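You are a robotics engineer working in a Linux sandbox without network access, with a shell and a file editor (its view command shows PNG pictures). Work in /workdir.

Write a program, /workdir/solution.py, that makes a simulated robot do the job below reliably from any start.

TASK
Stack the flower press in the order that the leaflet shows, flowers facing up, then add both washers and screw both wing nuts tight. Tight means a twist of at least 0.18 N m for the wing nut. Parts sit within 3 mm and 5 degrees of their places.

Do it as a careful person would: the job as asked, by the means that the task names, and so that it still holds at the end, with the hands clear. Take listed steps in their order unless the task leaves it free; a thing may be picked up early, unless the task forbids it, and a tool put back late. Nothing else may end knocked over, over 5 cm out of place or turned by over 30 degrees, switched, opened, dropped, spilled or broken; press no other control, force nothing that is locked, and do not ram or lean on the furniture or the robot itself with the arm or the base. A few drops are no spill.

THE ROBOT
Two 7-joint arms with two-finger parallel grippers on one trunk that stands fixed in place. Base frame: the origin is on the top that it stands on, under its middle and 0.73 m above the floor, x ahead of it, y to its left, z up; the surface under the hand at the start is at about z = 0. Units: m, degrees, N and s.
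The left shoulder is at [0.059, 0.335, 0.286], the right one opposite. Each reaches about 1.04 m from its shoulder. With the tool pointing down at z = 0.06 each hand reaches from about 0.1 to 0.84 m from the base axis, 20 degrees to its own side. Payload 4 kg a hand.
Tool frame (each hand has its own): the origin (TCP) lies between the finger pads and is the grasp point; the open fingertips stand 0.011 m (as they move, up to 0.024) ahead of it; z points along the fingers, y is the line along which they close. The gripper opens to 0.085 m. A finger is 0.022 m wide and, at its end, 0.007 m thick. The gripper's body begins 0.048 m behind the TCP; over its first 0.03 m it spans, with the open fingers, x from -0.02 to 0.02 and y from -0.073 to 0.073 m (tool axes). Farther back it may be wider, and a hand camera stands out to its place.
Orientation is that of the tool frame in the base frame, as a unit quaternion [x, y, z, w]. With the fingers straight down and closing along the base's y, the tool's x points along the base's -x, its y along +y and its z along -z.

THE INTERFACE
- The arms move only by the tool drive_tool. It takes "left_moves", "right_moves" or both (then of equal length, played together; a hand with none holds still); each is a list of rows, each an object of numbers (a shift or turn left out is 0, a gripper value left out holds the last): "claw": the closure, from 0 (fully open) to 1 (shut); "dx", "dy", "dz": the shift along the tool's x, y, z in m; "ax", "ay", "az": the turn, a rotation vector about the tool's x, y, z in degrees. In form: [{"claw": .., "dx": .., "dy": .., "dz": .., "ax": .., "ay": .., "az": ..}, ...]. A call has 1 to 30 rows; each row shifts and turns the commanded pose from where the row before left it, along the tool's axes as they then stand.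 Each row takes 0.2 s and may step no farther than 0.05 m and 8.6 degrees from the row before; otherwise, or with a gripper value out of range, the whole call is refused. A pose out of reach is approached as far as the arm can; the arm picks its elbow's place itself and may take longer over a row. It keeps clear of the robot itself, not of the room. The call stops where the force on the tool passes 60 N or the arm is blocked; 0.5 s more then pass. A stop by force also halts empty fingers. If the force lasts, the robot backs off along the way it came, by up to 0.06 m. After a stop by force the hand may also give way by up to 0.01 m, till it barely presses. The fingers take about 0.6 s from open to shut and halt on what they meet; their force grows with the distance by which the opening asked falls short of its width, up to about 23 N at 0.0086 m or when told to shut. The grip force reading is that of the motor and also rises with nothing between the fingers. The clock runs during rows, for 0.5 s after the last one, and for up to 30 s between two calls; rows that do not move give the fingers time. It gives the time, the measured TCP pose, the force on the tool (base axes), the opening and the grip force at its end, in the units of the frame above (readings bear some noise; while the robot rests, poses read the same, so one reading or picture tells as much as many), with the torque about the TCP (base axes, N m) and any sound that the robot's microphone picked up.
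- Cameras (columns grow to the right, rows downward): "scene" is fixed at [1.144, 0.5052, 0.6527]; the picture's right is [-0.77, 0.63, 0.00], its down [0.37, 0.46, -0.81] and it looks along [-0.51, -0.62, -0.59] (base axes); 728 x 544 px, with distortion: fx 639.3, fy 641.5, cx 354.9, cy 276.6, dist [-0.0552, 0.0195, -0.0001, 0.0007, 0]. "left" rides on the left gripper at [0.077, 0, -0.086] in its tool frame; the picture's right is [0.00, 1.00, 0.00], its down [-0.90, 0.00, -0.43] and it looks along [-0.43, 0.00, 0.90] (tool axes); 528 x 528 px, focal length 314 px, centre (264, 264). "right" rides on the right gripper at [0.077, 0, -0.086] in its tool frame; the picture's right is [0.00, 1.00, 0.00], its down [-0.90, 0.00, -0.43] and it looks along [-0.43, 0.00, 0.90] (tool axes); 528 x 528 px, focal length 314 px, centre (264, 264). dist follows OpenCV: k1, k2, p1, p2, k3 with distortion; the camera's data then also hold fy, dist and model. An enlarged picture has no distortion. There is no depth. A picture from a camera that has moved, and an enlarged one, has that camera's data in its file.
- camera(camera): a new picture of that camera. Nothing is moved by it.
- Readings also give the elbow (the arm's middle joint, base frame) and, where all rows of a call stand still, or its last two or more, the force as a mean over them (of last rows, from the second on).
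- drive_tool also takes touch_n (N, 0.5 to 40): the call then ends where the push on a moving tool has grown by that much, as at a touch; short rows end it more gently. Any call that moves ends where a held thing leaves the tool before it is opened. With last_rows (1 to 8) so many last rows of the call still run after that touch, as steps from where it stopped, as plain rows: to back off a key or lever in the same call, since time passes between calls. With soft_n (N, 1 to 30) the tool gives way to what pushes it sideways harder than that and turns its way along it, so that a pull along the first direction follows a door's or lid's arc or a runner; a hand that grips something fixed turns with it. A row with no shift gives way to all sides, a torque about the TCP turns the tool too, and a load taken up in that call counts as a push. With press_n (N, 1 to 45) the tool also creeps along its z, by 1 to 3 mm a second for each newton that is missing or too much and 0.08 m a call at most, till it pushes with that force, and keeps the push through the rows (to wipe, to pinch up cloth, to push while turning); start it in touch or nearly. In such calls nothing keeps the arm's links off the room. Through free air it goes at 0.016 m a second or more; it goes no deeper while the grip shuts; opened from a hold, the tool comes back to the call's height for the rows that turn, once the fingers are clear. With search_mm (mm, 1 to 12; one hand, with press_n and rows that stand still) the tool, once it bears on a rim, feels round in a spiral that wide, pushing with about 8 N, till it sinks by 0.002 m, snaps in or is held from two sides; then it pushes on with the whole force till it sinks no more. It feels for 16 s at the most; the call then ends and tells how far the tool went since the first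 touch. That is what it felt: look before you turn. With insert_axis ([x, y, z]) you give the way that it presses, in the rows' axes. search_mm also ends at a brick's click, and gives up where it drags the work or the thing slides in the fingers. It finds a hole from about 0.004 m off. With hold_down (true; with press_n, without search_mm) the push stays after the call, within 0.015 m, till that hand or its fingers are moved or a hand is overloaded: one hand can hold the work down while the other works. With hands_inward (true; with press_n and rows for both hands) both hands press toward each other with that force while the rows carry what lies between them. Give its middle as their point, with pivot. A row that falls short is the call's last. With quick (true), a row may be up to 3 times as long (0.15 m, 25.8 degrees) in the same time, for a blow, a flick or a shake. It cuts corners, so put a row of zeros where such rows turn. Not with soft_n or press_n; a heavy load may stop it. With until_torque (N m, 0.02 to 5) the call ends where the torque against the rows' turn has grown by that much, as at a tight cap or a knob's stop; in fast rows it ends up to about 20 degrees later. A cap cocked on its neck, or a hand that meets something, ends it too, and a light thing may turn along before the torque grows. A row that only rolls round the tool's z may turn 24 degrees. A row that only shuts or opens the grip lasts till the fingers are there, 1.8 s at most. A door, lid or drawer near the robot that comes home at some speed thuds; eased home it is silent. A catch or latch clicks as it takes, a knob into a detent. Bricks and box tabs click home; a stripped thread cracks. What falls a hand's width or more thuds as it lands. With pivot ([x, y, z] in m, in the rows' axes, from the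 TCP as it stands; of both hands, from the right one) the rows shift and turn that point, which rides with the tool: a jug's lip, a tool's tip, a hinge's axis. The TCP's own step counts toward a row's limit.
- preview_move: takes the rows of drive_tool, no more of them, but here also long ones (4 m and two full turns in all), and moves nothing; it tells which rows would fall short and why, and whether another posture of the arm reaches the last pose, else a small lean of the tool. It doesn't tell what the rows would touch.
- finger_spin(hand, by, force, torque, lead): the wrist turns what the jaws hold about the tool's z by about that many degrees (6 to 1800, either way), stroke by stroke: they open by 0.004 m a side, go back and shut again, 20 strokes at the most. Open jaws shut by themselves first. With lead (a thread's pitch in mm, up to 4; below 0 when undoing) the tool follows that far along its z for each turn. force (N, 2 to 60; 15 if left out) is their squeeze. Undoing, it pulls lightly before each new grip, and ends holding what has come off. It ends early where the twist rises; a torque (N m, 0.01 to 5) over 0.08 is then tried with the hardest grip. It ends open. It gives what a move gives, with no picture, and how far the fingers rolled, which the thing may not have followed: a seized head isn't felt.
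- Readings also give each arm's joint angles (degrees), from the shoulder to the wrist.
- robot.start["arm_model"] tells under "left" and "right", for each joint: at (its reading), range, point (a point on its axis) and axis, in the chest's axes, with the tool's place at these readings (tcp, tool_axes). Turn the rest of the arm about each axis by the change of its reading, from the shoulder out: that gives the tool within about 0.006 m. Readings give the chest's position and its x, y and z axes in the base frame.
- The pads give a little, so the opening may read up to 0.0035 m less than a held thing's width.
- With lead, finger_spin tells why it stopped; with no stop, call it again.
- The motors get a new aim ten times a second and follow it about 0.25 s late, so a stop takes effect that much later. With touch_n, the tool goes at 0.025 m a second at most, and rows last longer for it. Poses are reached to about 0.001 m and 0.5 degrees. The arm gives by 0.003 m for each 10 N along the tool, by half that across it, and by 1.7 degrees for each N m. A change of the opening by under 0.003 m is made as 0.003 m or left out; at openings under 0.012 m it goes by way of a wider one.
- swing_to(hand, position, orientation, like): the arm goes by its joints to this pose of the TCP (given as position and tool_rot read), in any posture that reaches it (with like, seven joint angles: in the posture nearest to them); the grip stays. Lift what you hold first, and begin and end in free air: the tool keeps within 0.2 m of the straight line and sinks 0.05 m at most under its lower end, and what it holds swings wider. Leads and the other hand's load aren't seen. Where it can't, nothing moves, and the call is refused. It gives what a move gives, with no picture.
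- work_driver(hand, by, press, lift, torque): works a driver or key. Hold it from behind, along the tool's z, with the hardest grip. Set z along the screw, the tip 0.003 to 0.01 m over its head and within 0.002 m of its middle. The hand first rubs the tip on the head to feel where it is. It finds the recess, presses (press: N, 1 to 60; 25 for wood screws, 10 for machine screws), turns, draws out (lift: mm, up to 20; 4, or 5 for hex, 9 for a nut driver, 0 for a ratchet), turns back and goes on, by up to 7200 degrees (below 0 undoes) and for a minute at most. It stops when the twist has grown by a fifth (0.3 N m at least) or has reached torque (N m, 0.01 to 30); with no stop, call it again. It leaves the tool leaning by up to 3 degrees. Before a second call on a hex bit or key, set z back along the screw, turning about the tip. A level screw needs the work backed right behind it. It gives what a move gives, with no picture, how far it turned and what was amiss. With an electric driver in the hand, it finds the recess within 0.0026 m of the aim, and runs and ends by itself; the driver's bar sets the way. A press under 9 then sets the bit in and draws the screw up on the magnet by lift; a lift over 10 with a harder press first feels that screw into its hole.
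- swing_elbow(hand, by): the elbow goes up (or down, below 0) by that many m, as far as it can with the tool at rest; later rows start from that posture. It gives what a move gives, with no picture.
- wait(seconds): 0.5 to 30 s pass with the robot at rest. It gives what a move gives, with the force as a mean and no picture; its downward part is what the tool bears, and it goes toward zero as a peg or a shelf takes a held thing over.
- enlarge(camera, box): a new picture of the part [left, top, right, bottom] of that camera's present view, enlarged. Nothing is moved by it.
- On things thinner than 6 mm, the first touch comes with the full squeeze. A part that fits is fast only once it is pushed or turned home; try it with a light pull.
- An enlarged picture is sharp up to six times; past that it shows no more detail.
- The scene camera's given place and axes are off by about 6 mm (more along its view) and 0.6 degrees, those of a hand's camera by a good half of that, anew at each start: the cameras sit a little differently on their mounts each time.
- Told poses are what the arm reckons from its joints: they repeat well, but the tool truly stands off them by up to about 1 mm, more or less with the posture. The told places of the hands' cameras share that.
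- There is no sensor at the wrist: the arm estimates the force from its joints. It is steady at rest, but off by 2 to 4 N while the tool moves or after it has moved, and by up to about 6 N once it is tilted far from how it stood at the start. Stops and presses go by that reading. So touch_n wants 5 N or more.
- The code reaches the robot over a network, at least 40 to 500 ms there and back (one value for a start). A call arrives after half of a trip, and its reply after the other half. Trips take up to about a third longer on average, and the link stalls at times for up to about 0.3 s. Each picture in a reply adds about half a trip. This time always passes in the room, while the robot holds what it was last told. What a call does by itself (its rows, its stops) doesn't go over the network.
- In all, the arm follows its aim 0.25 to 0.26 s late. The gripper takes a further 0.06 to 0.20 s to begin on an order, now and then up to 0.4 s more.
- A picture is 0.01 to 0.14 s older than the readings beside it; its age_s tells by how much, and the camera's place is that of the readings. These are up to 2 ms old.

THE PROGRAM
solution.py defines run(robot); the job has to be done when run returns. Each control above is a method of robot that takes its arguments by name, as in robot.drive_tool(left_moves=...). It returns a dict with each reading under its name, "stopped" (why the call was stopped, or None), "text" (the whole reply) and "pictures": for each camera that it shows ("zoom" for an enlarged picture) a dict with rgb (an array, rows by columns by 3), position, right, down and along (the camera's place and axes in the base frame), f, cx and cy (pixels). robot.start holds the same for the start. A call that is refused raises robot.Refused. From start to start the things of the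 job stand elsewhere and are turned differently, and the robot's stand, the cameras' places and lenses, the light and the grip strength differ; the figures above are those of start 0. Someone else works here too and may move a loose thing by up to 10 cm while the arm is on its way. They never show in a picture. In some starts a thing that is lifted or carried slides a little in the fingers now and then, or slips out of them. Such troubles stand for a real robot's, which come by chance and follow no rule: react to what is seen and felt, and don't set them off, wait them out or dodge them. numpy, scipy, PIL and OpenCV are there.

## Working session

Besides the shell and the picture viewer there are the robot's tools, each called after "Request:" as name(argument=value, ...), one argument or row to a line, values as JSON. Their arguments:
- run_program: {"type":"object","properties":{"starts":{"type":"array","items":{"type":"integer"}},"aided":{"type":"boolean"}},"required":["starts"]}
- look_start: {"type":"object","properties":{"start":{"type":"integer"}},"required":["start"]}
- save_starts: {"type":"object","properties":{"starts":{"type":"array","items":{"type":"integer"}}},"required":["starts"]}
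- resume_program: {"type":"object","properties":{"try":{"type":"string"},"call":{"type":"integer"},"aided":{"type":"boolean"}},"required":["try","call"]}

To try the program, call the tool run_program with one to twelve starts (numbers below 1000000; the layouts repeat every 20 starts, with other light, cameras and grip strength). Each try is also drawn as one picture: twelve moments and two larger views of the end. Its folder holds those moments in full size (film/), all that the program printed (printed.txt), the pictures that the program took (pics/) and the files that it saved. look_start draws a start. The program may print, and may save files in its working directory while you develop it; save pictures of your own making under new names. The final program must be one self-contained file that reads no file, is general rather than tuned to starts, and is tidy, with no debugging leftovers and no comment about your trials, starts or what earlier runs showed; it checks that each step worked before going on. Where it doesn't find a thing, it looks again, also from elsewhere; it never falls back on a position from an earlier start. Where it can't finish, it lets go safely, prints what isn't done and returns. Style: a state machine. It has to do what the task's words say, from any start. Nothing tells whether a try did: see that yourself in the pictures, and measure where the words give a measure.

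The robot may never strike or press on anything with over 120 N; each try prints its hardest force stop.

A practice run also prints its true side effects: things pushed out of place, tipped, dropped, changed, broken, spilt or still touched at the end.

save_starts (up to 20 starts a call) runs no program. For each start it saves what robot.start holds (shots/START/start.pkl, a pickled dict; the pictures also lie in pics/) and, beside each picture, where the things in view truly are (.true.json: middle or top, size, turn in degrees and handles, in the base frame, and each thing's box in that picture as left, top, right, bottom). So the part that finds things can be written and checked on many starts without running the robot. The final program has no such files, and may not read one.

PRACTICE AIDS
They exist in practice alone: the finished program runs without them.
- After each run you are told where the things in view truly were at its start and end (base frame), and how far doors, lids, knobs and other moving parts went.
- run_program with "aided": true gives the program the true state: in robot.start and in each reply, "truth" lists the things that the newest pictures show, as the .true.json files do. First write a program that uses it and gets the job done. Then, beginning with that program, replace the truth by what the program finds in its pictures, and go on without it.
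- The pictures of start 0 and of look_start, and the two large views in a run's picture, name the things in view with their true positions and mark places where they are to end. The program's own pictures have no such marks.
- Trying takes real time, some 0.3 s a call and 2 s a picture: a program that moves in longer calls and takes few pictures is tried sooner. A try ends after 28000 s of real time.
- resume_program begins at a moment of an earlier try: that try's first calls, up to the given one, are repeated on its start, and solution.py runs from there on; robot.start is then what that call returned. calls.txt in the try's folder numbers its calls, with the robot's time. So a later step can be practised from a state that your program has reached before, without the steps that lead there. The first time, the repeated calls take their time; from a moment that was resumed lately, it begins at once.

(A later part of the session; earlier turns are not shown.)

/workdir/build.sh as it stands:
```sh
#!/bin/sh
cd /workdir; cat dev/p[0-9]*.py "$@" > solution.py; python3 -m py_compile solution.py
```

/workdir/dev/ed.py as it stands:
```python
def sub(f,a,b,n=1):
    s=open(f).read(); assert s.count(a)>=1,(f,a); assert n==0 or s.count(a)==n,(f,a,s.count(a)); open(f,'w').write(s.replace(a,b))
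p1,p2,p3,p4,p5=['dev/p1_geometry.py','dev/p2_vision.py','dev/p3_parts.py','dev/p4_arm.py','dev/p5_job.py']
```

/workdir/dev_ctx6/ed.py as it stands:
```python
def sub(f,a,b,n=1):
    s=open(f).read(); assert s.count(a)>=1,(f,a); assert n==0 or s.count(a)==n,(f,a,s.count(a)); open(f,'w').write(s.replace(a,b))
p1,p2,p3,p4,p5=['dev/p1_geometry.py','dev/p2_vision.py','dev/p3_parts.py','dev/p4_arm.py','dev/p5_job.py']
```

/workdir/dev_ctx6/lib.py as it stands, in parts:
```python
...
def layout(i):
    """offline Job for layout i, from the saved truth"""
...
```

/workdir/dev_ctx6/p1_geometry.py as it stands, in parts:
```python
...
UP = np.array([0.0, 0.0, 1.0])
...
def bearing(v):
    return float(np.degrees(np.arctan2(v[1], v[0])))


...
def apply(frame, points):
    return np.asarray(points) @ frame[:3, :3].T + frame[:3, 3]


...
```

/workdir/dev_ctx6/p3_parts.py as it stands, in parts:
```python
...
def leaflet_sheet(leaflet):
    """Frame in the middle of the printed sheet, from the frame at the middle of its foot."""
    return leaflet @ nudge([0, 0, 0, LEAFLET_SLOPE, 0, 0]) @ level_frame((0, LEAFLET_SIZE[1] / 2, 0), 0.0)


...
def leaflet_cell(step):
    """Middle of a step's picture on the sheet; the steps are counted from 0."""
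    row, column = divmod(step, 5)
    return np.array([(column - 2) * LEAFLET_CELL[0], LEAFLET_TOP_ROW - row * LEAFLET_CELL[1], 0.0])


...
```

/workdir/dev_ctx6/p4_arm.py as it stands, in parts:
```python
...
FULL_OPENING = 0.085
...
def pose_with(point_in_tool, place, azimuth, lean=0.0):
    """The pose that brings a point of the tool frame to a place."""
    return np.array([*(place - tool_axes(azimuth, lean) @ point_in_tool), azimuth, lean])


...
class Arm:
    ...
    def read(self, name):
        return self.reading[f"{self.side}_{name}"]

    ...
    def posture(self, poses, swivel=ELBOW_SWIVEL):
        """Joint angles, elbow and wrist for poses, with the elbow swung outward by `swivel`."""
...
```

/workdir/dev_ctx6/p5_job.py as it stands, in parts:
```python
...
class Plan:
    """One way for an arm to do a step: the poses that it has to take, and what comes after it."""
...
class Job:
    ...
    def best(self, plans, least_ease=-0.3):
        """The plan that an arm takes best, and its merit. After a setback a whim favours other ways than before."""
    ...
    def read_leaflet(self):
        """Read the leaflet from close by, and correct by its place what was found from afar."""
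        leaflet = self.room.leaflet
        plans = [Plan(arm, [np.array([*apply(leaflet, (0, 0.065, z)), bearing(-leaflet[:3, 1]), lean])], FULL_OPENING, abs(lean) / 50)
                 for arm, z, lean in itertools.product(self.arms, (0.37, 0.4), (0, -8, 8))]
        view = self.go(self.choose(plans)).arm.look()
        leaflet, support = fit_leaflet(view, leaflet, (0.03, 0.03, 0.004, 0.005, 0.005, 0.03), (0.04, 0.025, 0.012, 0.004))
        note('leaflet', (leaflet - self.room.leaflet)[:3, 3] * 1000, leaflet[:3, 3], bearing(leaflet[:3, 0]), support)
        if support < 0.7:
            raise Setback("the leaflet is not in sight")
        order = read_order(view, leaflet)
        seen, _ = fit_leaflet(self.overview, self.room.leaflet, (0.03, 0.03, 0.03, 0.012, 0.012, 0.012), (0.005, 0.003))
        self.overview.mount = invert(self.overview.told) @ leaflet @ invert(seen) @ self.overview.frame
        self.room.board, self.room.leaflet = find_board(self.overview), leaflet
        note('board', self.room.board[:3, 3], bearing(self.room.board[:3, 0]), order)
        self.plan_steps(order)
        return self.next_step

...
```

```bash
cd /workdir && cat > /tmp/e.py <<'E'
exec(open('dev/ed.py').read())
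sub(p5,'''        leaflet = self.room.leaflet
        plans = [Plan(arm, [np.array([*apply(leaflet, (0, 0.065, z)), bearing(-leaflet[:3, 1]), lean])], FULL_OPENING, abs(lean) / 50)
                 for arm, z, lean in itertools.product(self.arms, (0.37, 0.4), (0, -8, 8))]
''','''        leaflet = self.room.leaflet
        target, facing = apply(leaflet_sheet(leaflet), leaflet_cell(2)), bearing(-leaflet[:3, 1])
        plans = [Plan(arm, [pose_with(apply(arm.camera_in_tool, distance * UP), target, facing + turn, lean)], FULL_OPENING,
                      abs(turn) / 100 + abs(lean + 5) / 100)
                 for arm, distance, turn, lean in itertools.product(self.arms, (0.31, 0.35), (0, 15, -15), (0, -10, -20, -30))]
''')
E
python /tmp/e.py && cat > /tmp/leaf.py <<'E'
exec(open('dev/lib.py').read())
def note(*a): pass
for i in range(20):
    job=layout(i); self=job
    leaflet=job.room.leaflet
    target, facing = apply(leaflet_sheet(leaflet), leaflet_cell(2)), bearing(-leaflet[:3, 1])
    opts=list(itertools.product(self.arms, (0.31, 0.35), (0, 15, -15), (0, -10, -20, -30)))
    plans = [Plan(arm, [pose_with(apply(arm.camera_in_tool, distance * UP), target, facing + turn, lean)], FULL_OPENING,
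                      abs(turn) / 100 + abs(lean + 5) / 100, then=(distance,turn,lean))
                 for arm, distance, turn, lean in opts]
    p,m=job.best(plans)
    print(i,leaflet[:2,3],round(facing),p and (p.arm.side,p.then,p.poses[0].round(3),p.arm.posture(p.poses[0])[0].round()),round(m,2))
E
python /tmp/leaf.py
```

```text
0 [ 0.4385 -0.1267] -1 ('right', (0.31, 0, 0), array([ 0.382, -0.126,  0.391, -1.   ,  0.   ]), array([ -5.,  13., -49.,  80.,  10.,  91., -45.])) 0.58
1 [ 0.3846 -0.0512] 43 ('right', (0.35, 0, 0), array([ 0.357, -0.078,  0.427, 43.   ,  0.   ]), array([  8.,  14., -45.,  72.,  10.,  98.,  -8.])) 0.58
2 [ 0.2876 -0.0466] -1 ('right', (0.31, 0, -10), array([  0.263,  -0.049,   0.382,  -0.736, -10.   ]), array([  9.,  14., -50.,  83.,   2.,  94., -60.])) 0.57
3 [ 0.4294 -0.0956] 2 ('right', (0.31, 0, 0), array([ 0.373, -0.099,  0.391,  2.   ,  0.   ]), array([  2.,  14., -47.,  79.,  10.,  91., -46.])) 0.61
4 [ 0.3454 -0.084 ] 44 ('left', (0.31, 0, -10), array([  0.329,  -0.1  ,   0.379,  44.   , -10.   ]), array([  39.,   28.,  -26.,   60.,    2.,   92., -106.])) 0.56
5 [ 0.4217 -0.2364] 42 ('right', (0.31, 0, -10), array([  0.405,  -0.253,   0.379,  42.   , -10.   ]), array([-16.,  15., -45.,  81.,  13.,  98.,  14.])) 0.56
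6 [ 0.3124 -0.1221] 49 ('left', (0.31, 0, -10), array([  0.297,  -0.142,   0.388,  49.037, -10.   ]), array([  46.,   30.,  -24.,   54.,    3.,   94., -115.])) 0.56
7 [ 0.3712 -0.1658] 45 ('right', (0.31, 0, -10), array([  0.355,  -0.183,   0.378,  45.   , -10.   ]), array([-10.,  13., -51.,  84.,  11.,  98.,   4.])) 0.56
8 [ 0.4222 -0.0728] 45 ('right', (0.31, 0, 0), array([ 0.383, -0.113,  0.391, 45.   ,  0.   ]), array([ -2.,  14., -49.,  80.,  10.,  91.,  -1.])) 0.6
9 [ 0.3896 -0.0672] 43 ('right', (0.35, 0, 0), array([ 0.361, -0.094,  0.428, 43.   ,  0.   ]), array([  2.,  13., -49.,  74.,  10.,  98.,  -6.])) 0.56
10 [ 0.3662 -0.1688] 45 ('right', (0.31, 0, -10), array([  0.35 ,  -0.186,   0.378,  45.   , -10.   ]), array([-12.,  13., -53.,  85.,  11.,  98.,   4.])) 0.5
11 [ 0.379  -0.1766] 46 ('right', (0.31, 0, -10), array([  0.363,  -0.194,   0.379,  46.   , -10.   ]), array([-12.,  13., -52.,  84.,  11.,  98.,   7.])) 0.54
12 [ 0.3676 -0.1163] 48 ('left', (0.31, 0, -10), array([  0.351,  -0.135,   0.377,  48.   , -10.   ]), array([  43.,   34.,  -22.,   50.,    3.,   95., -109.])) 0.56
13 [ 0.3352 -0.2016] 46 ('left', (0.31, 0, -20), array([  0.341,  -0.2  ,   0.367,  45.818, -20.   ]), array([  45.,   41.,  -19.,   41.,   -7.,   95., -106.])) 0.46
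14 [ 0.3076 -0.1262] 43 ('left', (0.31, 0, -10), array([  0.29 ,  -0.144,   0.378,  43.   , -10.   ]), array([  47.,   30.,  -24.,   55.,    3.,   93., -110.])) 0.56
15 [ 0.4137 -0.1015] 45 ('right', (0.35, 0, 0), array([ 0.387, -0.129,  0.43 , 44.627,  0.   ]), array([ -2.,  13., -47.,  73.,  10.,  98.,   2.])) 0.56
16 [ 0.3322 -0.1438] 45 ('left', (0.31, 0, -10), array([  0.315,  -0.161,   0.379,  45.   , -10.   ]), array([  48.,   35.,  -22.,   48.,    3.,   96., -111.])) 0.56
17 [ 0.3014 -0.097 ] 44 ('left', (0.31, 0, -10), array([  0.284,  -0.115,   0.377,  44.   , -10.   ]), array([  42.,   26.,  -27.,   63.,    2.,   90., -111.])) 0.56
18 [ 0.3035 -0.0939] 44 ('left', (0.31, 0, 0), array([ 0.261, -0.135,  0.372, 43.636,  0.   ]), array([  54.,   29.,  -25.,   58.,   12.,   95., -118.])) 0.56
19 [ 0.2562 -0.1635] 48 ('left', (0.31, 0, -10), array([  0.241,  -0.181,   0.385,  47.687, -10.   ]), array([  55.,   32.,  -23.,   52.,    3.,   93., -121.])) 0.56
```

```bash
cd /workdir && ./build.sh dev/dbg.py && tail -3 solution.py
```

```text
        return g
def run(robot):
    job=Job(Counted(robot)); job.run(job.next_step)
```

Request:
run_program(
  starts=[6,2],
  aided=true,
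)

```text
start 6: the program ran to its end; ended at 298 s after 158 calls; force stops 0; side effects: none; picture: runs/025_start6/film.png
truly, at the start (base frame, m): press base middle [0.442, 0.018, 0.041], turned 135.0 degrees; cardboard spacer middle [0.723, -0.083, 0.017], turned 133.0 degrees; fern blotter middle [0.281, 0.239, 0.016], turned 136.0 degrees; cardboard spacer middle [0.221, 0.178, 0.017], turned 134.0 degrees; poppy blotter middle [0.663, -0.143, 0.016], turned 133.0 degrees; cardboard spacer middle [0.603, -0.203, 0.017], turned 136.0 degrees; marigold blotter middle [0.161, 0.118, 0.016], turned 134.0 degrees; cardboard spacer middle [0.341, 0.299, 0.017], turned 133.0 degrees; lavender blotter middle [0.543, -0.264, 0.016], turned 136.0 degrees; cardboard spacer middle [0.532, 0.108, 0.017], turned 134.0 degrees; press lid middle [0.352, -0.073, 0.021], turned 135.0 degrees; washer middle [0.58, -0.035, 0.016], turned 135.0 degrees; washer middle [0.389, 0.155, 0.016], turned 135.0 degrees; wing nut middle [0.477, -0.093, 0.015], turned -88.0 degrees; wing nut middle [0.241, 0.003, 0.015], turned 173.0 degrees; blue project board middle [0.442, 0.018, 0.008], turned 135.0 degrees
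truly, at the end (base frame, m): press base middle [0.442, 0.018, 0.041], turned 135.0 degrees; cardboard spacer middle [0.723, -0.083, 0.017], turned 133.0 degrees; fern blotter middle [0.281, 0.239, 0.016], turned 136.0 degrees; cardboard spacer middle [0.221, 0.178, 0.017], turned 134.0 degrees; poppy blotter middle [0.663, -0.143, 0.016], turned 133.0 degrees; cardboard spacer middle [0.603, -0.203, 0.017], turned 136.0 degrees; marigold blotter middle [0.161, 0.118, 0.016], turned 134.0 degrees; cardboard spacer middle [0.341, 0.299, 0.017], turned 133.0 degrees; lavender blotter middle [0.543, -0.264, 0.016], turned 136.0 degrees; cardboard spacer middle [0.441, 0.018, 0.024], turned 135.0 degrees; press lid middle [0.352, -0.073, 0.021], turned 135.0 degrees; washer middle [0.58, -0.035, 0.016], turned 135.0 degrees; washer middle [0.389, 0.155, 0.016], turned 135.0 degrees; wing nut middle [0.477, -0.095, 0.015], turned -88.0 degrees; wing nut middle [0.239, 0.003, 0.015], turned 173.0 degrees
search ('fern', 0) t 241.8 n 131 cpu 23
     plan right [ 0.382 -0.622  0.258 46.     0.   ] 0.668
     q l [-58, 17, -22, 76, 7, 88, -73] swivel 10
     q r [-84, 37, -71, 90, 35, 78, 56] swivel 42
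Setback: the board is not in sight.
> recover ('fern', 0) t 248.0 n 134 cpu 23
> revisit_press ('fern', 0) t 249.1 n 135 cpu 23
     plan left [  0.487   0.018   0.164 179.954   0.   ] 0.833
     q r [-81, 29, -66, 74, 26, 94, 39] swivel 36
     q l [4, 56, -71, 80, 53, 80, 106] swivel 56
> check_stack ('fern', 0) t 260.0 n 138 cpu 23
     top fern spacer 0.0 [ 0.6  0.4 -2.5] [-0.1  0.  -0.3] 0.896
     top spacer spacer 0.0 [ 0.7  0.4 -0. ] [-0.1  0.  -0.3] 0.896
> search ('fern', 0) t 260.0 n 139 cpu 23
     plan right [   0.382   -0.622    0.258 -134.       0.   ] 0.713
     q l [-82, 28, -68, 75, 26, 93, 69] swivel 36
     q r [-61, 22, -27, 91, 11, 70, -102] swivel 12
Setback: the board is not in sight.
> recover ('fern', 0) t 269.6 n 142 cpu 23
> revisit_press ('fern', 0) t 270.8 n 143 cpu 23
     plan left [  0.442   0.063   0.164 269.954   0.   ] 1.061
     q r [-65, 20, -33, 74, 10, 89, -77] swivel 14
     q l [2, 43, -57, 94, 39, 66, 21] swivel 38
> check_stack ('fern', 0) t 275.9 n 145 cpu 23
     top fern spacer 0.0 [ 0.7  0.8 -2.2] [ 0.  -0.4 -0.3] 0.882
     top spacer spacer 0.0 [0.7 0.8 0.4] [-0.  -0.4 -0.3] 0.889
> search ('fern', 0) t 275.9 n 146 cpu 23
     plan right [   0.382   -0.622    0.258 -134.       0.   ] 0.58
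     q l [-73, 22, -46, 75, 15, 90, 19] swivel 20
     q r [-62, 22, -27, 91, 11, 70, -102] swivel 12
Setback: the board is not in sight.
> recover ('fern', 0) t 282.4 n 149 cpu 23
> revisit_press ('fern', 0) t 283.6 n 150 cpu 23
     plan left [  0.474   0.05    0.164 224.954   0.   ] 1.588
     q r [-65, 20, -33, 74, 10, 89, -77] swivel 16
     q l [1, 50, -63, 86, 45, 73, 65] swivel 48
> check_stack ('fern', 0) t 289.4 n 152 cpu 23
     top fern spacer 0.0 [ 0.4  0.2 -2.1] [ 0.3 -0.3 -0.3] 0.924
     top spacer spacer 0.0 [0.4 0.2 0.4] [ 0.3 -0.3 -0.3] 0.917
> search ('fern', 0) t 289.4 n 153 cpu 23
     plan right [   0.382   -0.621    0.258 -134.       0.   ] 0.862
     q l [-79, 25, -59, 74, 21, 92, 54] swivel 30
     q r [-62, 22, -28, 91, 11, 70, -102] swivel 12
Setback: the board is not in sight.
> finish ('fern', 0) t 295.5 n 156 cpu 24
     q r [-64, 19, -32, 74, 10, 89, -76] swivel 14
Not done: add fern, add spacer, add poppy, add marigold, add lavender, add lid, add washer, add washer, tighten nut 1, tighten nut 2

start 2: the program ran to its end; ended at 1239 s after 606 calls; force stops 0; side effects: none; picture: runs/025_start2/film.png
truly, at the start (base frame, m): press base middle [0.417, -0.176, 0.041], turned -165.0 degrees; cardboard spacer middle [0.603, -0.37, 0.017], turned 88.0 degrees; fern blotter middle [0.517, 0.17, 0.016], turned 92.0 degrees; cardboard spacer middle [0.433, 0.17, 0.017], turned 89.0 degrees; poppy blotter middle [0.518, -0.37, 0.016], turned 88.0 degrees; cardboard spacer middle [0.433, -0.37, 0.017], turned 91.0 degrees; marigold blotter middle [0.348, 0.17, 0.016], turned 89.0 degrees; cardboard spacer middle [0.602, 0.17, 0.017], turned 88.0 degrees; lavender blotter middle [0.348, -0.37, 0.016], turned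 92.0 degrees; cardboard spacer middle [0.603, -0.1, 0.017], turned 89.0 degrees; press lid middle [0.356, -0.349, 0.024], turned -96.0 degrees; washer middle [0.535, -0.235, 0.016], turned 90.0 degrees; washer middle [0.535, 0.035, 0.016], turned 90.0 degrees; wing nut middle [0.48, -0.254, 0.015], turned -24.0 degrees; wing nut middle [0.473, 0.0, 0.015], turned 45.0 degrees; blue project board middle [0.475, -0.1, 0.008], turned 90.0 degrees
truly, at the end (base frame, m): press base middle [0.415, -0.176, 0.041], turned -166.0 degrees; cardboard spacer middle [0.416, -0.176, 0.037], turned 14.0 degrees; fern blotter middle [0.416, -0.176, 0.027], turned 14.0 degrees; cardboard spacer middle [0.416, -0.176, 0.024], turned 14.0 degrees; poppy blotter middle [0.416, -0.176, 0.033], turned 14.0 degrees; cardboard spacer middle [0.433, -0.37, 0.017], turned 92.0 degrees; marigold blotter middle [0.416, -0.176, 0.04], turned 14.0 degrees; cardboard spacer middle [0.416, -0.175, 0.03], turned 14.0 degrees; lavender blotter middle [0.348, -0.37, 0.016], turned 92.0 degrees; cardboard spacer middle [0.414, -0.175, 0.043], turned -166.0 degrees; press lid middle [0.356, -0.349, 0.024], turned -96.0 degrees; washer middle [0.535, -0.235, 0.016], turned 90.0 degrees; washer middle [0.535, 0.035, 0.016], turned 90.0 degrees; wing nut middle [0.478, -0.253, 0.015], turned -24.0 degrees; wing nut middle [0.472, -0.002, 0.015], turned 45.0 degrees; yellow t-shirt middle [0.269, -0.597, 0.033], its own corners (two of the hem, then the upper outer ends) [[0.222, -0.581, 0.001], [0.287, -0.585, 0.001], [0.354, -0.58, 0.001], [0.205, -0.636, 0.001]], the middle of its top edge [0.313, -0.594, 0.04], 18% lying open
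5 330.     25.   ] 0.283
     q l [76, 40, -9, 68, 30, 60, -65] swivel 8
     stock spacer 432,-370,19.9 y92 t1 s1.82 | spacer 356,-349,29.3 y84 t1 s1.66
     plan left [  0.485   0.13    0.258 360.      0.   ] 0.693
     q l [22, 24, -6, 84, 2, 71, -27] swivel 4
     stock 
     plan right [  0.485  -0.31    0.258 360.      0.   ] 0.62
     q l [-27, 17, 22, 76, -6, 88, -12] swivel -8
     q r [-21, 22, -34, 92, 13, 70, -15] swivel 14
     stock spacer 433,-370,19.4 y91 t0 s1.98 | lid 356,-349,28.6 y-96 t1 s1.86
     plan right [  0.485  -0.09    0.258 360.      0.   ] 0.7
     q r [8, 31, -35, 80, 18, 75, -44] swivel 20
     stock 
> take_plate ('lavender', 0) t 1176.7 n 585 cpu 250
     plan left [  0.357  -0.342   0.116 -96.014  20.   ] -1.149
     q r [-47, 16, -6, 76, 2, 88, -39] swivel 2
     q l [42, 70, -66, 52, 56, 65, 9] swivel 62
     stock spacer 432,-370,19.1 y92 t0 s1.65
> take_plate ('lavender', 0) t 1189.9 n 588 cpu 252
     plan left [  0.357  -0.342   0.116 -96.014  20.   ] 0.017
     q l [42, 70, -66, 52, 56, 65, 9] swivel 62
     stock spacer 432,-370,19.2 y92 t0 s1.65
> search ('lavender', 0) t 1193.0 n 590 cpu 253
     plan left [  0.264  -0.296   0.235 330.     25.   ] 0.283
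     q l [70, 42, -22, 68, 40, 63, -70] swivel 18
     stock spacer 432,-370,20.1 y92 t1 s1.81 | spacer 356,-348,29.2 y84 t1 s1.69
     plan left [  0.485   0.13    0.258 360.      0.   ] 0.693
     q l [11, 26, -22, 84, 10, 72, -34] swivel 12
     stock 
     plan right [  0.485  -0.31    0.258 360.      0.   ] 0.62
     q l [-39, 16, 6, 76, -2, 88, -25] swivel -2
     q r [-19, 22, -30, 92, 12, 69, -14] swivel 14
     stock spacer 433,-371,19.2 y92 t0 s1.96 | lid 356,-349,28.4 y-96 t1 s1.86
     plan right [  0.485  -0.09    0.258 360.      0.   ] 0.7
     q r [10, 30, -32, 80, 16, 75, -43] swivel 18
     stock 
> take_plate ('lavender', 0) t 1214.3 n 599 cpu 259
     plan left [  0.356  -0.343   0.116 -95.992  20.   ] -1.149
     q r [-46, 16, -5, 75, 2, 88, -29] swivel 2
     q l [45, 64, -47, 53, 37, 57, 16] swivel 44
     stock spacer 432,-370,19.0 y92 t0 s1.69
> take_plate ('lavender', 0) t 1227.4 n 602 cpu 261
     plan left [  0.356  -0.343   0.116 -95.992  20.   ] 0.017
     q l [45, 64, -47, 53, 37, 57, 16] swivel 44
     stock spacer 432,-370,19.1 y92 t0 s1.64
> finish ('lavender', 0) t 1230.5 n 604 cpu 262
     q l [-49, 17, -8, 75, 2, 88, 20] swivel 4
Not done: add lavender, add spacer, add lid, add washer, add washer, tighten nut 1, tighten nut 2
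```

```bash
cd /workdir && cut -c1-260 runs/025_start6/printed.txt | sed -n 1,110p
```

```text
> find_workplace  t 0 n 0 cpu 0
> read_leaflet  t 11.0 n 5 cpu 2
     plan left [  0.297  -0.142   0.389  49.008 -10.   ] 0.565
     q l [63, 28, 10, 56, -14, 94, -104] swivel -4
     leaflet [-4.353  0.069 -1.404] [ 0.308 -0.122  0.01 ] 139.55 0.964
     board [0.435 0.025 0.008] 136.0 ['spacer', 'fern', 'spacer', 'poppy', 'spacer', 'marigold', 'spacer', 'lavender', 'spacer', 'lid']
> locate_press ('spacer', 0) t 18.0 n 7 cpu 3
     plan left [ 0.435  0.025  0.258 46.     0.   ] 0.699
     q l [48, 26, 14, 82, -6, 72, -79] swivel -6
     press [0.441 0.021 0.026] 135.074
     stock lid 351,-68,35.1 y135 t0 s1.77 | spacer 531,112,26.4 y134 t1 s1.74
> calibrate ('spacer', 0) t 21.4 n 9 cpu 5
     q l [53, 34, 14, 93, -9, 55, -81] swivel -6
     bolts [-0.692  0.127] 138.046 134.935
     q l [32, 26, -9, 97, 5, 57, 2] swivel 6
     bolts [ 4.895 -2.446] 136.96 134.897
     q l [15, 39, -31, 89, 22, 58, 83] swivel 20
Setback: the bolts are not in sight.
> recover ('spacer', 0) t 34.3 n 21 cpu 5
> locate_press ('spacer', 0) t 36.1 n 22 cpu 5
     plan left [   0.445    0.019    0.258 -134.       0.   ] 0.724
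     q l [19, 32, -34, 79, 17, 75, 81] swivel 20
     press [0.443 0.014 0.025] 135.07
     stock spacer 532,104,26.7 y134 t1 s1.90 under spacer | spacer 520,74,75.1 y136 t12 s1.41 | spacer 680,132,42.5 y44 t2 s1.28 under base
> calibrate ('spacer', 0) t 38.2 n 24 cpu 12
     q l [12, 36, -46, 92, 36, 57, 130] swivel 28
     bolts [-3.854  1.15 ] 136.45 134.877
     q l [16, 39, -30, 88, 22, 59, 83] swivel 20
     bolts [ 3.749 -0.855] 138.175 134.843
     q l [32, 27, -9, 96, 5, 57, 2] swivel 6
     bolts [2.386 4.191] 137.031 134.882
     q l [53, 34, 13, 91, -9, 56, -82] swivel -6
     bolts [-4.867  2.383] 138.194 134.868
     calibrated left [ 2.864 -0.671  7.483] [-0.07   0.056  0.007] 0.174 8 [0.442 0.018] 134.881
> calibrate ('spacer', 0) t 58.9 n 40 cpu 12
     q l [-11, 19, 47, 77, -14, 90, -54] swivel -20
     q r [14, 54, -57, 74, 45, 75, 129] swivel 46
     bolts [1.921 3.01 ] 127.656 135.18
     q r [12, 43, -46, 81, 32, 70, 73] swivel 32
     bolts [ 1.722 -3.956] 128.629 135.143
     q r [27, 34, -23, 95, 16, 54, -11] swivel 14
     bolts [-4.658 -2.114] 127.563 135.101
     q r [48, 34, 0, 83, 0, 63, -92] swivel 0
     bolts [-3.082  4.802] 128.549 135.142
     calibrated right [-1.777 -0.394 -6.392] [ 0.375 -0.035  0.005] 0.119 8 [0.441 0.018] 135.121
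> take_plate ('spacer', 0) t 88.0 n 58 cpu 13
     plan left [  0.518   0.073   0.146 315.585   0.   ] 0.498
     q r [-15, 18, 40, 76, -12, 89, -56] swivel -16
     q l [0, 51, -58, 82, 44, 71, -18] swivel 44
     stock spacer 532,108,19.1 y134 t1 s1.93
> take_plate ('spacer', 0) t 103.8 n 62 cpu 16
     plan left [  0.532   0.108   0.116 313.965   0.   ] 0.742
     q l [-5, 54, -58, 85, 48, 68, -15] swivel 46
     stock spacer 532,108,18.8 y134 t1 s1.98
     grip [  0.532   0.108   0.03  313.922   0.   ] 5 0.0
     grasp l p [531.8 108.   29.8] [-46.3  -0.2] err [ 0.  -0.3 -0.1] F [-1.7, -0.3, -1.9] w 0.0548  
> thread_plate ('spacer', 0) t 117.8 n 68 cpu 19
     plan left [  0.459   0.1     0.174 -45.108   0.222] 0.742
     q l [-7, 44, -64, 94, 42, 69, -22] swivel 42
     bolts [ 0.289 -0.163] 132.102 134.954
     in hand [-0.3 -0.   0.1] [-0.1 -0.  -0.1] 0.975
     entered [ 0.1  0.1 -0. ] [-0.4  0.2 -0.1] 1.0
     down l p [440.9  17.9  42.6] [-45.4   0.3] err [-0.4 -0.  -0. ] F [-0.3, -0.4, -1.5] w 0.0548  
> check_stack ('spacer', 0) t 131.3 n 83 cpu 20
     top spacer spacer 0.0 [0.5 0.5 0.1] [-0.  -0.4 -0.3] 0.958
     STEP DONE 1 job84.pkl
> search ('fern', 0) t 131.3 n 84 cpu 20
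     plan right [ 0.277  0.178  0.258 46.     0.   ] 0.601
     q l [-73, 21, -46, 75, 15, 89, -31] swivel 20
Setback: no clear way for the right arm.
> recover ('fern', 0) t 135.9 n 85 cpu 20
> revisit_press ('fern', 0) t 136.9 n 86 cpu 20
     plan left [  0.442   0.063   0.164 269.954   0.   ] 0.786
     q r [-64, 20, -32, 74, 10, 89, -77] swivel 14
     q l [-1, 47, -65, 93, 44, 70, 17] swivel 46
> check_stack ('fern', 0) t 142.6 n 88 cpu 20
     top fern spacer 0.0 [ 0.5  0.7 -2.4] [ 0.2 -0.5 -0.3] 0.944
     top spacer spacer 0.0 [0.5 0.7 0.1] [ 0.1 -0.5 -0.3] 0.944
> search ('fern', 0) t 142.6 n 89 cpu 20
     plan right [   0.381   -0.623    0.258 -134.       0.   ] 0.699
     q l [-80, 26, -62, 74, 23, 92, 12] swivel 32
     q r [-61, 22, -27, 91, 10, 70, -102] swivel 12
Setback: the board is not in sight.
> recover ('fern', 0) t 148.3 n 92 cpu 20
> revisit_press ('fern', 0) t 149.5 n 93 cpu 20
     plan left [  0.41   -0.014   0.164 404.954   0.   ] 1.039
     q r [-64, 20, -33, 74, 10, 89, -77] swivel 14
     q l [19, 39, -42, 89, 28, 63, -113] swivel 28
> check_stack ('fern', 0) t 155.6 n 95 cpu 21
     top fern spacer 0.0 [ 0.9  0.9 -2.6] [-0.4  0.6 -0.2] 0.917
     top spacer spacer 0.0 [ 0.9  0.9 -0.1] [-0.4  0.6 -0.2] 0.924
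> search ('fern', 0) t 155.6 n 96 cpu 21
     plan right [ 0.382 -0.622  0.258 46.     0.   ] 0.726
     q l [-62, 18, -26, 76, 8, 88, -74] swivel 10
     q r [-83, 35, -68, 90, 33, 77, 57] swivel 40
Setback: the board is not in sight.
> recover ('fern', 0) t 164.4 n 99 cpu 21
> revisit_press ('fern', 0) t 165.5 n 100 cpu 21
     plan left [  0.442  -0.027   0.164 449.954   0.   ] 1.706
     q r [-81, 29, -66, 74, 26, 94, 49] swivel 36
     q l [24, 41, -34, 82, 24, 65, -152] swivel 24
> check_stack ('fern', 0) t 171.1 n 102 cpu 21
     top fern spacer 0.0 [ 0.4  0.5 -2.4] [-0.4  0.2 -0.3] 0.924
     top spacer spacer 0.0 [0.4 0.6 0.1] [-0.4  0.2 -0.3] 0.924
> search ('fern', 0) t 171.1 n 103 cpu 21
     plan right [ 0.382 -0.622  0.258 46.     0.   ] 0.253
     q l [-60, 18, -26, 75, 8, 88, -74] swivel 10
     q r [-83, 36, -68, 90, 34, 78, 57] swivel 40
Setback: the board is not in sight.
> recover ('fern', 0) t 177.8 n 106 cpu 21
```

```bash
cd /workdir && cut -c1-220 runs/025_start2/printed.txt | grep -v "^     q " | sed -n 1,175p
```

```text
> find_workplace  t 0 n 0 cpu 0
> read_leaflet  t 10.5 n 5 cpu 2
     plan right [  0.263  -0.049   0.382  -0.792 -10.   ] 0.603
Setback: no clear way for the right arm.
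> recover  t 10.5 n 5 cpu 2
> find_workplace  t 12.6 n 6 cpu 2
> locate_press ('spacer', 0) t 13.5 n 9 cpu 3
     plan right [  0.485  -0.09    0.258 360.      0.   ] 0.713
     press [ 0.417 -0.179  0.019] 14.994
     stock spacer 603,-102,15.3 y89 t1 s1.91 | spacer 437,164,24.8 y88 t4 s1.59 | marigold 356,159,26.5 y89 t2 s1.58
> calibrate ('spacer', 0) t 18.2 n 11 cpu 9
     bolts [-2.104  0.89 ] 129.136 14.895
     bolts [ 2.982 -0.34 ] 129.588 14.9
     bolts [0.743 2.921] 128.944 14.879
     bolts [-2.158  0.969] 129.532 14.891
     calibrated right [-2.133  1.554 -3.245] [-0.022 -0.002  0.012] 0.138 8 [ 0.417 -0.176] 14.883
> calibrate ('spacer', 0) t 36.6 n 27 cpu 9
     bolts [ 3.42 -2.87] 137.972 14.685
     bolts [-0.79  6.88] 139.36 14.746
     bolts [-6.555 -0.765] 138.01 14.712
Setback: the bolts are not in sight.
> recover ('spacer', 0) t 57.0 n 43 cpu 10
> locate_press ('spacer', 0) t 58.3 n 44 cpu 10
     plan left [  0.413  -0.173   0.258 180.      0.   ] 0.854
     press [ 0.419 -0.18   0.029] 14.813
     stock poppy 517,-372,30.7 y88 t1 s1.78 | spacer 434,-374,28.4 y91 t1 s1.72 | spacer 609,-105,20.8 y89 t1 s1.65 | lid 357,-353,39.4 y-96 t1 s1.55
> calibrate ('spacer', 0) t 66.0 n 47 cpu 16
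     bolts [2.509 3.189] 138.1 14.727
     bolts [-1.959  4.93 ] 139.71 14.743
     bolts [-4.935  0.354] 138.054 14.753
Setback: the bolts are not in sight.
> recover ('spacer', 0) t 82.3 n 62 cpu 16
> locate_press ('spacer', 0) t 83.5 n 63 cpu 16
     plan left [  0.415  -0.172   0.258 360.      0.   ] 1.271
     press [ 0.415 -0.172  0.031] 14.761
     stock lid 354,-345,35.4 y-96 t1 s1.81 | spacer 431,-365,27.9 y92 t1 s1.71 | poppy 515,-365,25.4 y88 t1 s1.63
> calibrate ('spacer', 0) t 86.4 n 65 cpu 22
Setback: the bolts are not in sight.
> recover ('spacer', 0) t 94.4 n 68 cpu 22
> locate_press ('spacer', 0) t 95.7 n 69 cpu 22
     plan left [  0.415  -0.172   0.258 390.      0.   ] 1.479
     press [ 0.413 -0.173  0.03 ] 14.846
     stock spacer 429,-366,28.2 y91 t0 s1.91 | poppy 513,-366,27.0 y88 t0 s1.89
> calibrate ('spacer', 0) t 97.5 n 71 cpu 27
     bolts [-0.047 -5.297] 139.608 14.859
     bolts [-0.705  3.759] 137.908 14.858
     bolts [5.925 3.251] 139.361 14.774
     bolts [ 1.096 -8.735] 137.935 14.751
     calibrated left [ 2.697 -3.927  7.19 ] [0.264 0.269 0.113] 0.248 8 [ 0.417 -0.176] 14.793
> take_plate ('spacer', 0) t 115.5 n 87 cpu 28
     plan left [ 0.437  0.164  0.116 87.623  0.   ] 1.697
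     stock spacer 433,170,18.9 y89 t0 s1.92 | fern 518,170,17.1 y91 t1 s1.78
     grip [ 0.433  0.17   0.03  89.03   0.   ] 3 0.0
     grasp l p [432.5 170.1  30. ] [89.1  0. ] err [-0.1  0.1  0. ] F [0.2, -0.6, 1.4] w 0.0547  
> thread_plate ('spacer', 0) t 133.8 n 94 cpu 31
     plan left [ 0.355 -0.12   0.174 14.873  0.064] 1.539
     bolts [ 0.035 -0.024] 131.854 14.747
     in hand [-0.3  0.   0. ] [-0.6 -0.  -0.1] 0.951
     entered [-0.  -0.1  0.1] [0.4 0.1 0.1] 0.97
     down l p [ 417.4 -176.    42.2] [14.6  0.1] err [ 0.2 -0.1 -0.4] F [-2.5, 0.6, 0.2] w 0.0547  
> check_stack ('spacer', 0) t 146.6 n 109 cpu 32
     top spacer spacer 0.0 [ 0.7 -0.4  0.2] [ 0.5 -0.3  0.3] 0.924
     STEP DONE 1 job110.pkl
> take_plate ('fern', 0) t 146.6 n 110 cpu 32
     plan left [ 0.518  0.17   0.116 91.363  0.   ] 0.681
     stock fern 518,170,18.1 y91 t0 s2.05 | spacer 603,170,18.5 y88 t1 s1.57
     grip [ 0.518  0.17   0.031 91.455  0.   ] 3 0.0
     grasp l p [517.8 169.7  30.6] [91.5 -0.1] err [ 0.1 -0.3 -0. ] F [-1.9, -1.1, 0.5] w 0.0547  
> thread_plate ('fern', 0) t 156.8 n 116 cpu 33
     plan left [ 0.356 -0.12   0.174 14.751 -0.128] 0.681
     bolts [ 0.02  -0.076] 131.974 14.78
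     in hand [-0.3 -0.4 -0.7] [0.3 0.1 0. ] 0.935
     entered [-0.  -0.   0.2] [ 0.3  0.1 -0. ] 0.991
     down l p [ 416.7 -175.8   46. ] [14.9 -0.1] err [-0.2  0.1 -0.6] F [-1.5, -0.8, -1.1] w 0.0547  
> check_stack ('fern', 0) t 170.7 n 132 cpu 33
     top fern fern 0.0 [0.5 0.3 1.1] [ 0.3 -0.3  0.1] 0.944
     STEP DONE 2 job133.pkl
> take_plate ('spacer', 0) t 170.7 n 133 cpu 33
     plan left [ 0.603  0.17   0.116 87.741  0.   ] 0.615
     stock spacer 603,170,18.9 y88 t0 s1.95
     grip [ 0.603  0.17   0.03  87.997  0.   ] 4 0.0
     grasp l p [602.3 170.4  30.2] [88.1 -0.3] err [-0.2  0.8  0.2] F [-0.2, -0.1, 1.7] w 0.0547  
> thread_plate ('spacer', 0) t 181.9 n 139 cpu 34
     plan left [ 0.356 -0.12   0.174 14.838 -0.256] 0.682
     bolts [-0.008  0.127] 132.077 14.883
     in hand [ 0.9 -0.  -2.9] [0.9 0.2 0. ] 0.981
     entered [-0.   0.1  0.5] [-1.1  0.2  0. ] 1.0
     down l p [ 416.7 -175.4   48.9] [14.9 -0.2] err [ 0.   0.4 -0.2] F [-1.2, -2.3, -0.6] w 0.0547  
> check_stack ('spacer', 0) t 194.4 n 154 cpu 35
     top spacer spacer 0.0 [0.9 0.2 0.4] [ 0.4 -0.  -0. ] 0.896
     STEP DONE 3 job155.pkl
> take_plate ('poppy', 0) t 194.4 n 155 cpu 35
     plan right [ 0.513 -0.366  0.116 87.969  0.   ] 0.631
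     stock poppy 518,-370,17.6 y88 t0 s2.07 | spacer 433,-370,19.6 y91 t1 s1.68 | spacer 603,-370,18.1 y88 t1 s1.61
     grip [ 0.518 -0.37   0.03  88.096  0.   ] 3 0.0
     grasp r p [ 518.1 -369.9   30.5] [88.1  0.1] err [ 0.5 -0.1  0.3] F [-0.2, 1.2, 0.1] w 0.0547  
> thread_plate ('poppy', 0) t 215.9 n 163 cpu 36
     plan right [ 0.355 -0.12   0.174 14.842  0.232] 0.682
     bolts [ 0.397 -0.035] 132.094 14.917
     in hand [-0.  -0.7 -0.1] [ 1.2 -0.1 -0. ] 0.973
     entered [-0.   0.2  0.1] [-1.1  0.  -0. ] 0.987
     down r p [ 416.8 -175.    53.3] [14.9 -0.2] err [-0.5  1.   0.2] F [-0.3, 0.5, -0.7] w 0.0547  
> check_stack ('poppy', 0) t 228.1 n 176 cpu 36
     top poppy poppy 0.0 [0.9 0.6 0.2] [ 0.  -0.2  0.1] 0.944
     STEP DONE 4 job177.pkl
> take_plate ('spacer', 0) t 228.1 n 177 cpu 36
     plan right [ 0.603 -0.37   0.116 88.024  0.   ] 0.639
     stock spacer 603,-370,19.0 y88 t0 s1.88
     grip [ 0.603 -0.37   0.03  88.119  0.   ] 4 0.0
     grasp r p [ 602.6 -369.3   30.2] [88.1 -0.2] err [0.1 0.4 0.1] F [-0.1, 0.8, 1.1] w 0.0547  
> thread_plate ('spacer', 0) t 238.4 n 183 cpu 37
     plan right [ 0.356 -0.12   0.174 14.853  0.076] 0.682
     bolts [0.207 0.019] 132.187 14.936
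     in hand [-0.  -0.1 -0.5] [ 0.5 -0.2 -0.1] 1.0
     entered [-0.1  0.   0.2] [-0.5 -0.   0. ] 0.986
     down r p [ 418.  -176.3   54.8] [15.1 -0. ] err [ 0.1 -0.3 -0.8] F [-0.5, -0.2, 1.0] w 0.0547  
> check_stack ('spacer', 0) t 251.6 n 198 cpu 38
     top spacer spacer 0.0 [ 1.  -0.3  0.7] [0.3 0.1 0.1] 0.91
     STEP DONE 5 job199.pkl
> take_plate ('marigold', 0) t 251.6 n 199 cpu 38
     plan right [ 0.357  0.159  0.116 89.076  0.   ] 0.62
     stock marigold 348,170,17.5 y89 t0 s2.01
     grip [ 0.348  0.17   0.03  89.094  0.   ] 4 0.0
     grasp r p [347.8 169.8  30. ] [89.2 -0.1] err [ 0.1 -0.2 -0. ] F [0.4, 0.5, 0.9] w 0.0547  
> thread_plate ('marigold', 0) t 261.3 n 205 cpu 39
     plan right [ 0.356 -0.12   0.174 15.032  0.001] 0.681
     bolts [-0.005 -0.13 ] 132.153 14.973
     in hand [ 0.  -0.1 -0.1] [ 0.9 -0.1  0.1] 0.973
     entered [-0.   0.2  0.1] [-1.   0.1 -0. ] 0.959
     down r p [ 417.2 -176.    59.5] [15.1 -0.1] err [-0.1  0.3 -0.1] F [-0.1, 1.1, 0.3] w 0.0547  
> check_stack ('marigold', 0) t 276.0 n 220 cpu 39
     top marigold marigold 0.0 [ 0.7 -0.1 -0.1] [0.1 0.1 0.1] 0.965
     STEP DONE 6 job221.pkl
> take_plate ('spacer', 0) t 276.0 n 221 cpu 39
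     plan right [ 0.609 -0.105  0.116 88.958  0.   ] 0.538
     stock spacer 603,-100,18.9 y89 t1 s1.62
     grip [ 0.603 -0.1    0.03  89.083  0.   ] 4 0.0
     grasp r p [ 602.7 -100.2   30.3] [89.1 -0. ] err [-0.1 -0.2  0.3] F [0.1, 0.8, 0.0] w 0.0547  
> thread_plate ('spacer', 0) t 285.7 n 227 cpu 40
     plan right [ 0.355 -0.12   0.174 15.     0.494] 0.681
     stop r p [ 500.6 -108.6  140.9] [58.3  0.1] err [145.5  11.8 -32.7] F [0.2, 0.8, 0.3] w 0.0 stopped in row 4 (right hand): the held thing left the tool; the commanded pose is now the 
Setback: the spacer slipped out of the fingers.
> recover ('spacer', 0) t 287.2 n 228 cpu 40
> revisit_press ('spacer', 0) t 288.6 n 229 cpu 40
     plan left [  0.379  -0.154   0.164 329.973   0.   ] 0.707
> check_stack ('spacer', 0) t 297.7 n 231 cpu 40
     top spacer marigold 0.0 [ 0.5  0.1 -3.4] [ 0.8 -0.2  0. ] 0.944
     top marigold marigold 0.0 [0.4 0.1 0.6] [ 0.8 -0.2  0. ] 0.938
> search ('spacer', 0) t 297.7 n 232 cpu 40
     plan left [  0.501  -0.109   0.258 360.      0.   ] 0.779
     stock spacer 551,-106,17.5 y72 t6 s2.00 under marigold | lid 354,-350,26.4 y-96 t2 s1.57 | spacer 432,-369,17.2 y91 t2 s1.53
> take_plate ('spacer', 0) t 299.4 n 234 cpu 46
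     plan left [  0.552  -0.106   0.116 252.208   0.   ] 5.757
     stock spacer 550,-106,16.9 y72 t6 s1.94
     grip [  0.551  -0.106   0.028 252.288   0.   ] 3 0.0
     grasp l p [ 548.8 -106.6   28.3] [-107.7    0.2] err [-2.6 -0.4  0.3] F [-1.2, -1.9, 3.5] w 0.0551  
> thread_plate ('spacer', 0) t 317.4 n 240 cpu 49
     plan left [ 0.353 -0.121  0.172 14.959  1.99 ] 0.737
     bolts [-0.542  0.134] 132.017 14.817
     in hand [0.5 1.8 0.2] [-0.7 -0.1  0.6] 1.0
     entered [ 0.5 -0.3  2.7] [ 1.5  0.4 -0.3] 0.974
     down l p [ 415.  -175.    62.2] [14.   1.9] err [-2.9  0.5 -0.2] F [0.7, -1.9, 0.7] w 0.0547  
> check_stack ('spacer', 0) t 332.3 n 256 cpu 49
     top spacer spacer 0.0 [-2.7  1.3  0.4] [ 0.2 -0.5 -0.8] 0.896
     STEP DONE 7 job257.pkl
> search ('lavender', 0) t 332.3 n 257 cpu 49
     plan left [  0.485   0.13    0.258 360.      0.   ] 0.696
     stock 
     plan right [  0.485  -0.31    0.258 360.      0.   ] 0.635
     stock spacer 433,-371,18.8 y92 t0 s1.97 | lid 356,-349,28.1 y-96 t1 s1.87
     plan right [  0.485  -0.09    0.258 360.      0.   ] 0.7
     stock 
> take_plate ('lavender', 0) t 346.7 n 264 cpu 54
     plan left [  0.356  -0.343   0.116 -95.915  20.   ] -1.149
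     stock spacer 433,-370,19.2 y92 t0 s1.69
```

```bash
cd /workdir && for d in runs/025_start6 runs/025_start2; do ls -lt --time-style=full-iso $d | sed -n '2p;$p'; ls -lt --time-style=full-iso $d/pics | sed -n '2p;$p'; done; cut -c1-220 runs/025_start2/printed.txt | sed -n '/^> take_plate (.spacer., 0) t 299/,/^> search/p'; sed -n 1,60p runs/025_start2/calls.txt | cut -c1-150
```

```text
drwxr-xr-x 2 agent agent    4096 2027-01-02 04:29:23.888317080 +0000 film
-rw-r--r-- 1 agent agent 1896500 1970-01-01 00:00:00.000000000 +0000 film.png
-rw-r--r-- 1 agent agent    193 1970-01-01 00:00:00.000000000 +0000 000_left.json
-rw-r--r-- 1 agent agent 401725 1970-01-01 00:00:00.000000000 +0000 186_right.png
drwxr-xr-x 2 agent agent    4096 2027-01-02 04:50:48.260371253 +0000 film
-rw-r--r-- 1 agent agent 1901893 1970-01-01 00:00:00.000000000 +0000 film.png
-rw-r--r-- 1 agent agent    196 1970-01-01 00:00:00.000000000 +0000 000_left.json
-rw-r--r-- 1 agent agent 366010 1970-01-01 00:00:00.000000000 +0000 659_left.png
> take_plate ('spacer', 0) t 299.4 n 234 cpu 46
     plan left [  0.552  -0.106   0.116 252.208   0.   ] 5.757
     q l [24, 69, -63, 47, 56, 86, 43] swivel 60
     stock spacer 550,-106,16.9 y72 t6 s1.94
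     grip [  0.551  -0.106   0.028 252.288   0.   ] 3 0.0
     grasp l p [ 548.8 -106.6   28.3] [-107.7    0.2] err [-2.6 -0.4  0.3] F [-1.2, -1.9, 3.5] w 0.0551  
> thread_plate ('spacer', 0) t 317.4 n 240 cpu 49
     plan left [ 0.353 -0.121  0.172 14.959  1.99 ] 0.737
     q l [35, 44, -44, 79, 33, 70, -97] swivel 32
     bolts [-0.542  0.134] 132.017 14.817
     in hand [0.5 1.8 0.2] [-0.7 -0.1  0.6] 1.0
     entered [ 0.5 -0.3  2.7] [ 1.5  0.4 -0.3] 0.974
     down l p [ 415.  -175.    62.2] [14.   1.9] err [-2.9  0.5 -0.2] F [0.7, -1.9, 0.7] w 0.0547  
> check_stack ('spacer', 0) t 332.3 n 256 cpu 49
     top spacer spacer 0.0 [-2.7  1.3  0.4] [ 0.2 -0.5 -0.8] 0.896
     STEP DONE 7 job257.pkl
> search ('lavender', 0) t 332.3 n 257 cpu 49
1 0.8 s drive_tool
2 4.9 s swing_to
3 6.1 s drive_tool
4 10.5 s swing_to
5 10.6 s camera
6 12.6 s drive_tool
7 13.5 s drive_tool
8 13.6 s camera
9 14.7 s enlarge
10 18.2 s drive_tool
11 18.3 s camera
12 26.5 s drive_tool
13 26.8 s camera
14 27.0 s enlarge
15 27.2 s enlarge
16 30.2 s drive_tool
17 30.4 s camera
18 30.6 s enlarge
19 30.8 s enlarge
20 33.7 s drive_tool
21 33.8 s camera
22 34.0 s enlarge
23 34.2 s enlarge
24 36.6 s drive_tool
25 36.7 s camera
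26 36.9 s enlarge
27 37.0 s enlarge
28 41.0 s drive_tool
29 46.3 s drive_tool
30 46.4 s camera
31 46.6 s enlarge
32 46.8 s enlarge
33 50.5 s drive_tool
34 50.6 s camera
35 50.8 s enlarge
36 51.0 s enlarge
37 53.9 s drive_tool
38 54.1 s camera
39 54.2 s enlarge
40 54.4 s enlarge
41 57.0 s drive_tool
42 57.1 s camera
43 57.3 s enlarge
44 58.3 s drive_tool
45 65.0 s drive_tool
46 66.0 s drive_tool
47 66.2 s camera
48 73.2 s drive_tool
49 73.3 s camera
50 73.5 s enlarge
51 73.7 s enlarge
52 76.0 s drive_tool
53 76.2 s camera
54 76.3 s enlarge
55 76.5 s enlarge
56 78.9 s drive_tool
57 79.0 s camera
58 79.1 s enlarge
59 79.3 s enlarge
60 82.3 s drive_tool
```

```bash
cd /workdir && ls runs/025_start2/pics | grep png | sed -n 1,110p | tr '\n' ' '; cat mont.py
```

```text
000_left.png 000_right.png 000_scene.png 006_scene.png 009_scene.png 010_zoom.png 012_right.png 015_right.png 016_zoom.png 017_zoom.png 019_right.png 020_zoom.png 021_zoom.png 024_right.png 025_zoom.png 026_zoom.png 028_right.png 029_zoom.png 030_zoom.png 035_left.png 036_zoom.png 037_zoom.png 039_left.png 040_zoom.png 041_zoom.png 044_left.png 045_zoom.png 046_zoom.png 048_left.png 049_zoom.png 054_left.png 057_left.png 058_zoom.png 059_zoom.png 061_left.png 062_zoom.png 063_zoom.png 066_left.png 067_zoom.png 068_zoom.png 070_left.png 071_zoom.png 075_left.png 078_left.png 079_zoom.png 082_left.png 085_left.png 086_zoom.png 087_zoom.png 089_left.png 090_zoom.png 091_zoom.png 094_left.png 095_zoom.png 096_zoom.png 098_left.png 099_zoom.png 100_zoom.png 104_left.png 111_left.png 112_zoom.png 113_zoom.png 114_zoom.png 115_zoom.png 122_left.png 127_left.png 129_left.png 136_left.png 137_zoom.png 138_zoom.png 139_zoom.png 140_zoom.png 148_left.png 153_left.png 155_left.png 162_left.png 163_zoom.png 164_zoom.png 165_zoom.png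 166_zoom.png 173_left.png 177_left.png 182_right.png 189_right.png 190_zoom.png 191_zoom.png 192_zoom.png 197_right.png 202_right.png 204_right.png 211_right.png 212_zoom.png 213_zoom.png 214_zoom.png 221_right.png 225_right.png 228_right.png 234_right.png 235_zoom.png 236_zoom.png 237_zoom.png 245_right.png 249_right.png 251_right.png 261_left.png 264_left.png 266_left.png 273_left.png 274_zoom.png 275_zoom.png import sys,cv2,numpy as np
def mont(files,out,cols=3,size=None,label=True):
    ims=[]
    for f in files:
        im=cv2.imread(f) if isinstance(f,str) else f
        if size: 
            s=size/max(im.shape[:2]); im=cv2.resize(im,None,fx=s,fy=s,interpolation=cv2.INTER_AREA if s<1 else cv2.INTER_CUBIC)
        if label and isinstance(f,str): cv2.putText(im,f.split('/')[-1][:-4],(5,18),0,0.55,(0,255,255),2)
        ims.append(im)
    h=max(i.shape[0] for i in ims); w=max(i.shape[1] for i in ims)
    cols=min(cols,len(ims)); rows=(len(ims)+cols-1)//cols
    M=np.zeros((rows*h,cols*w,3),np.uint8)
    for k,i in enumerate(ims): M[k//cols*h:k//cols*h+i.shape[0],k%cols*w:k%cols*w+i.shape[1]]=i
    cv2.imwrite(out,M)
if __name__=='__main__':
    mont(sys.argv[4:],sys.argv[1],int(sys.argv[2]),int(sys.argv[3]) or None)
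```

```bash
cd /workdir && P=runs/025_start2/pics; python mont.py v/a.png 4 380 $P/048_left.png $P/049_zoom.png $P/070_left.png $P/071_zoom.png $P/078_left.png $P/079_zoom.png $(ls runs/025_start6/pics/*.png | grep -v 000_ | sed -n '10,11p'); ls runs/025_start6/pics/*.png | sed -n 1,18p | xargs -n1 basename | tr '\n' ' '
```

```text
000_left.png 000_right.png 000_scene.png 007_scene.png 010_left.png 012_left.png 015_left.png 016_zoom.png 017_zoom.png 019_left.png 020_zoom.png 021_zoom.png 024_left.png 025_zoom.png 026_zoom.png 029_left.png 032_left.png 033_zoom.png 
```

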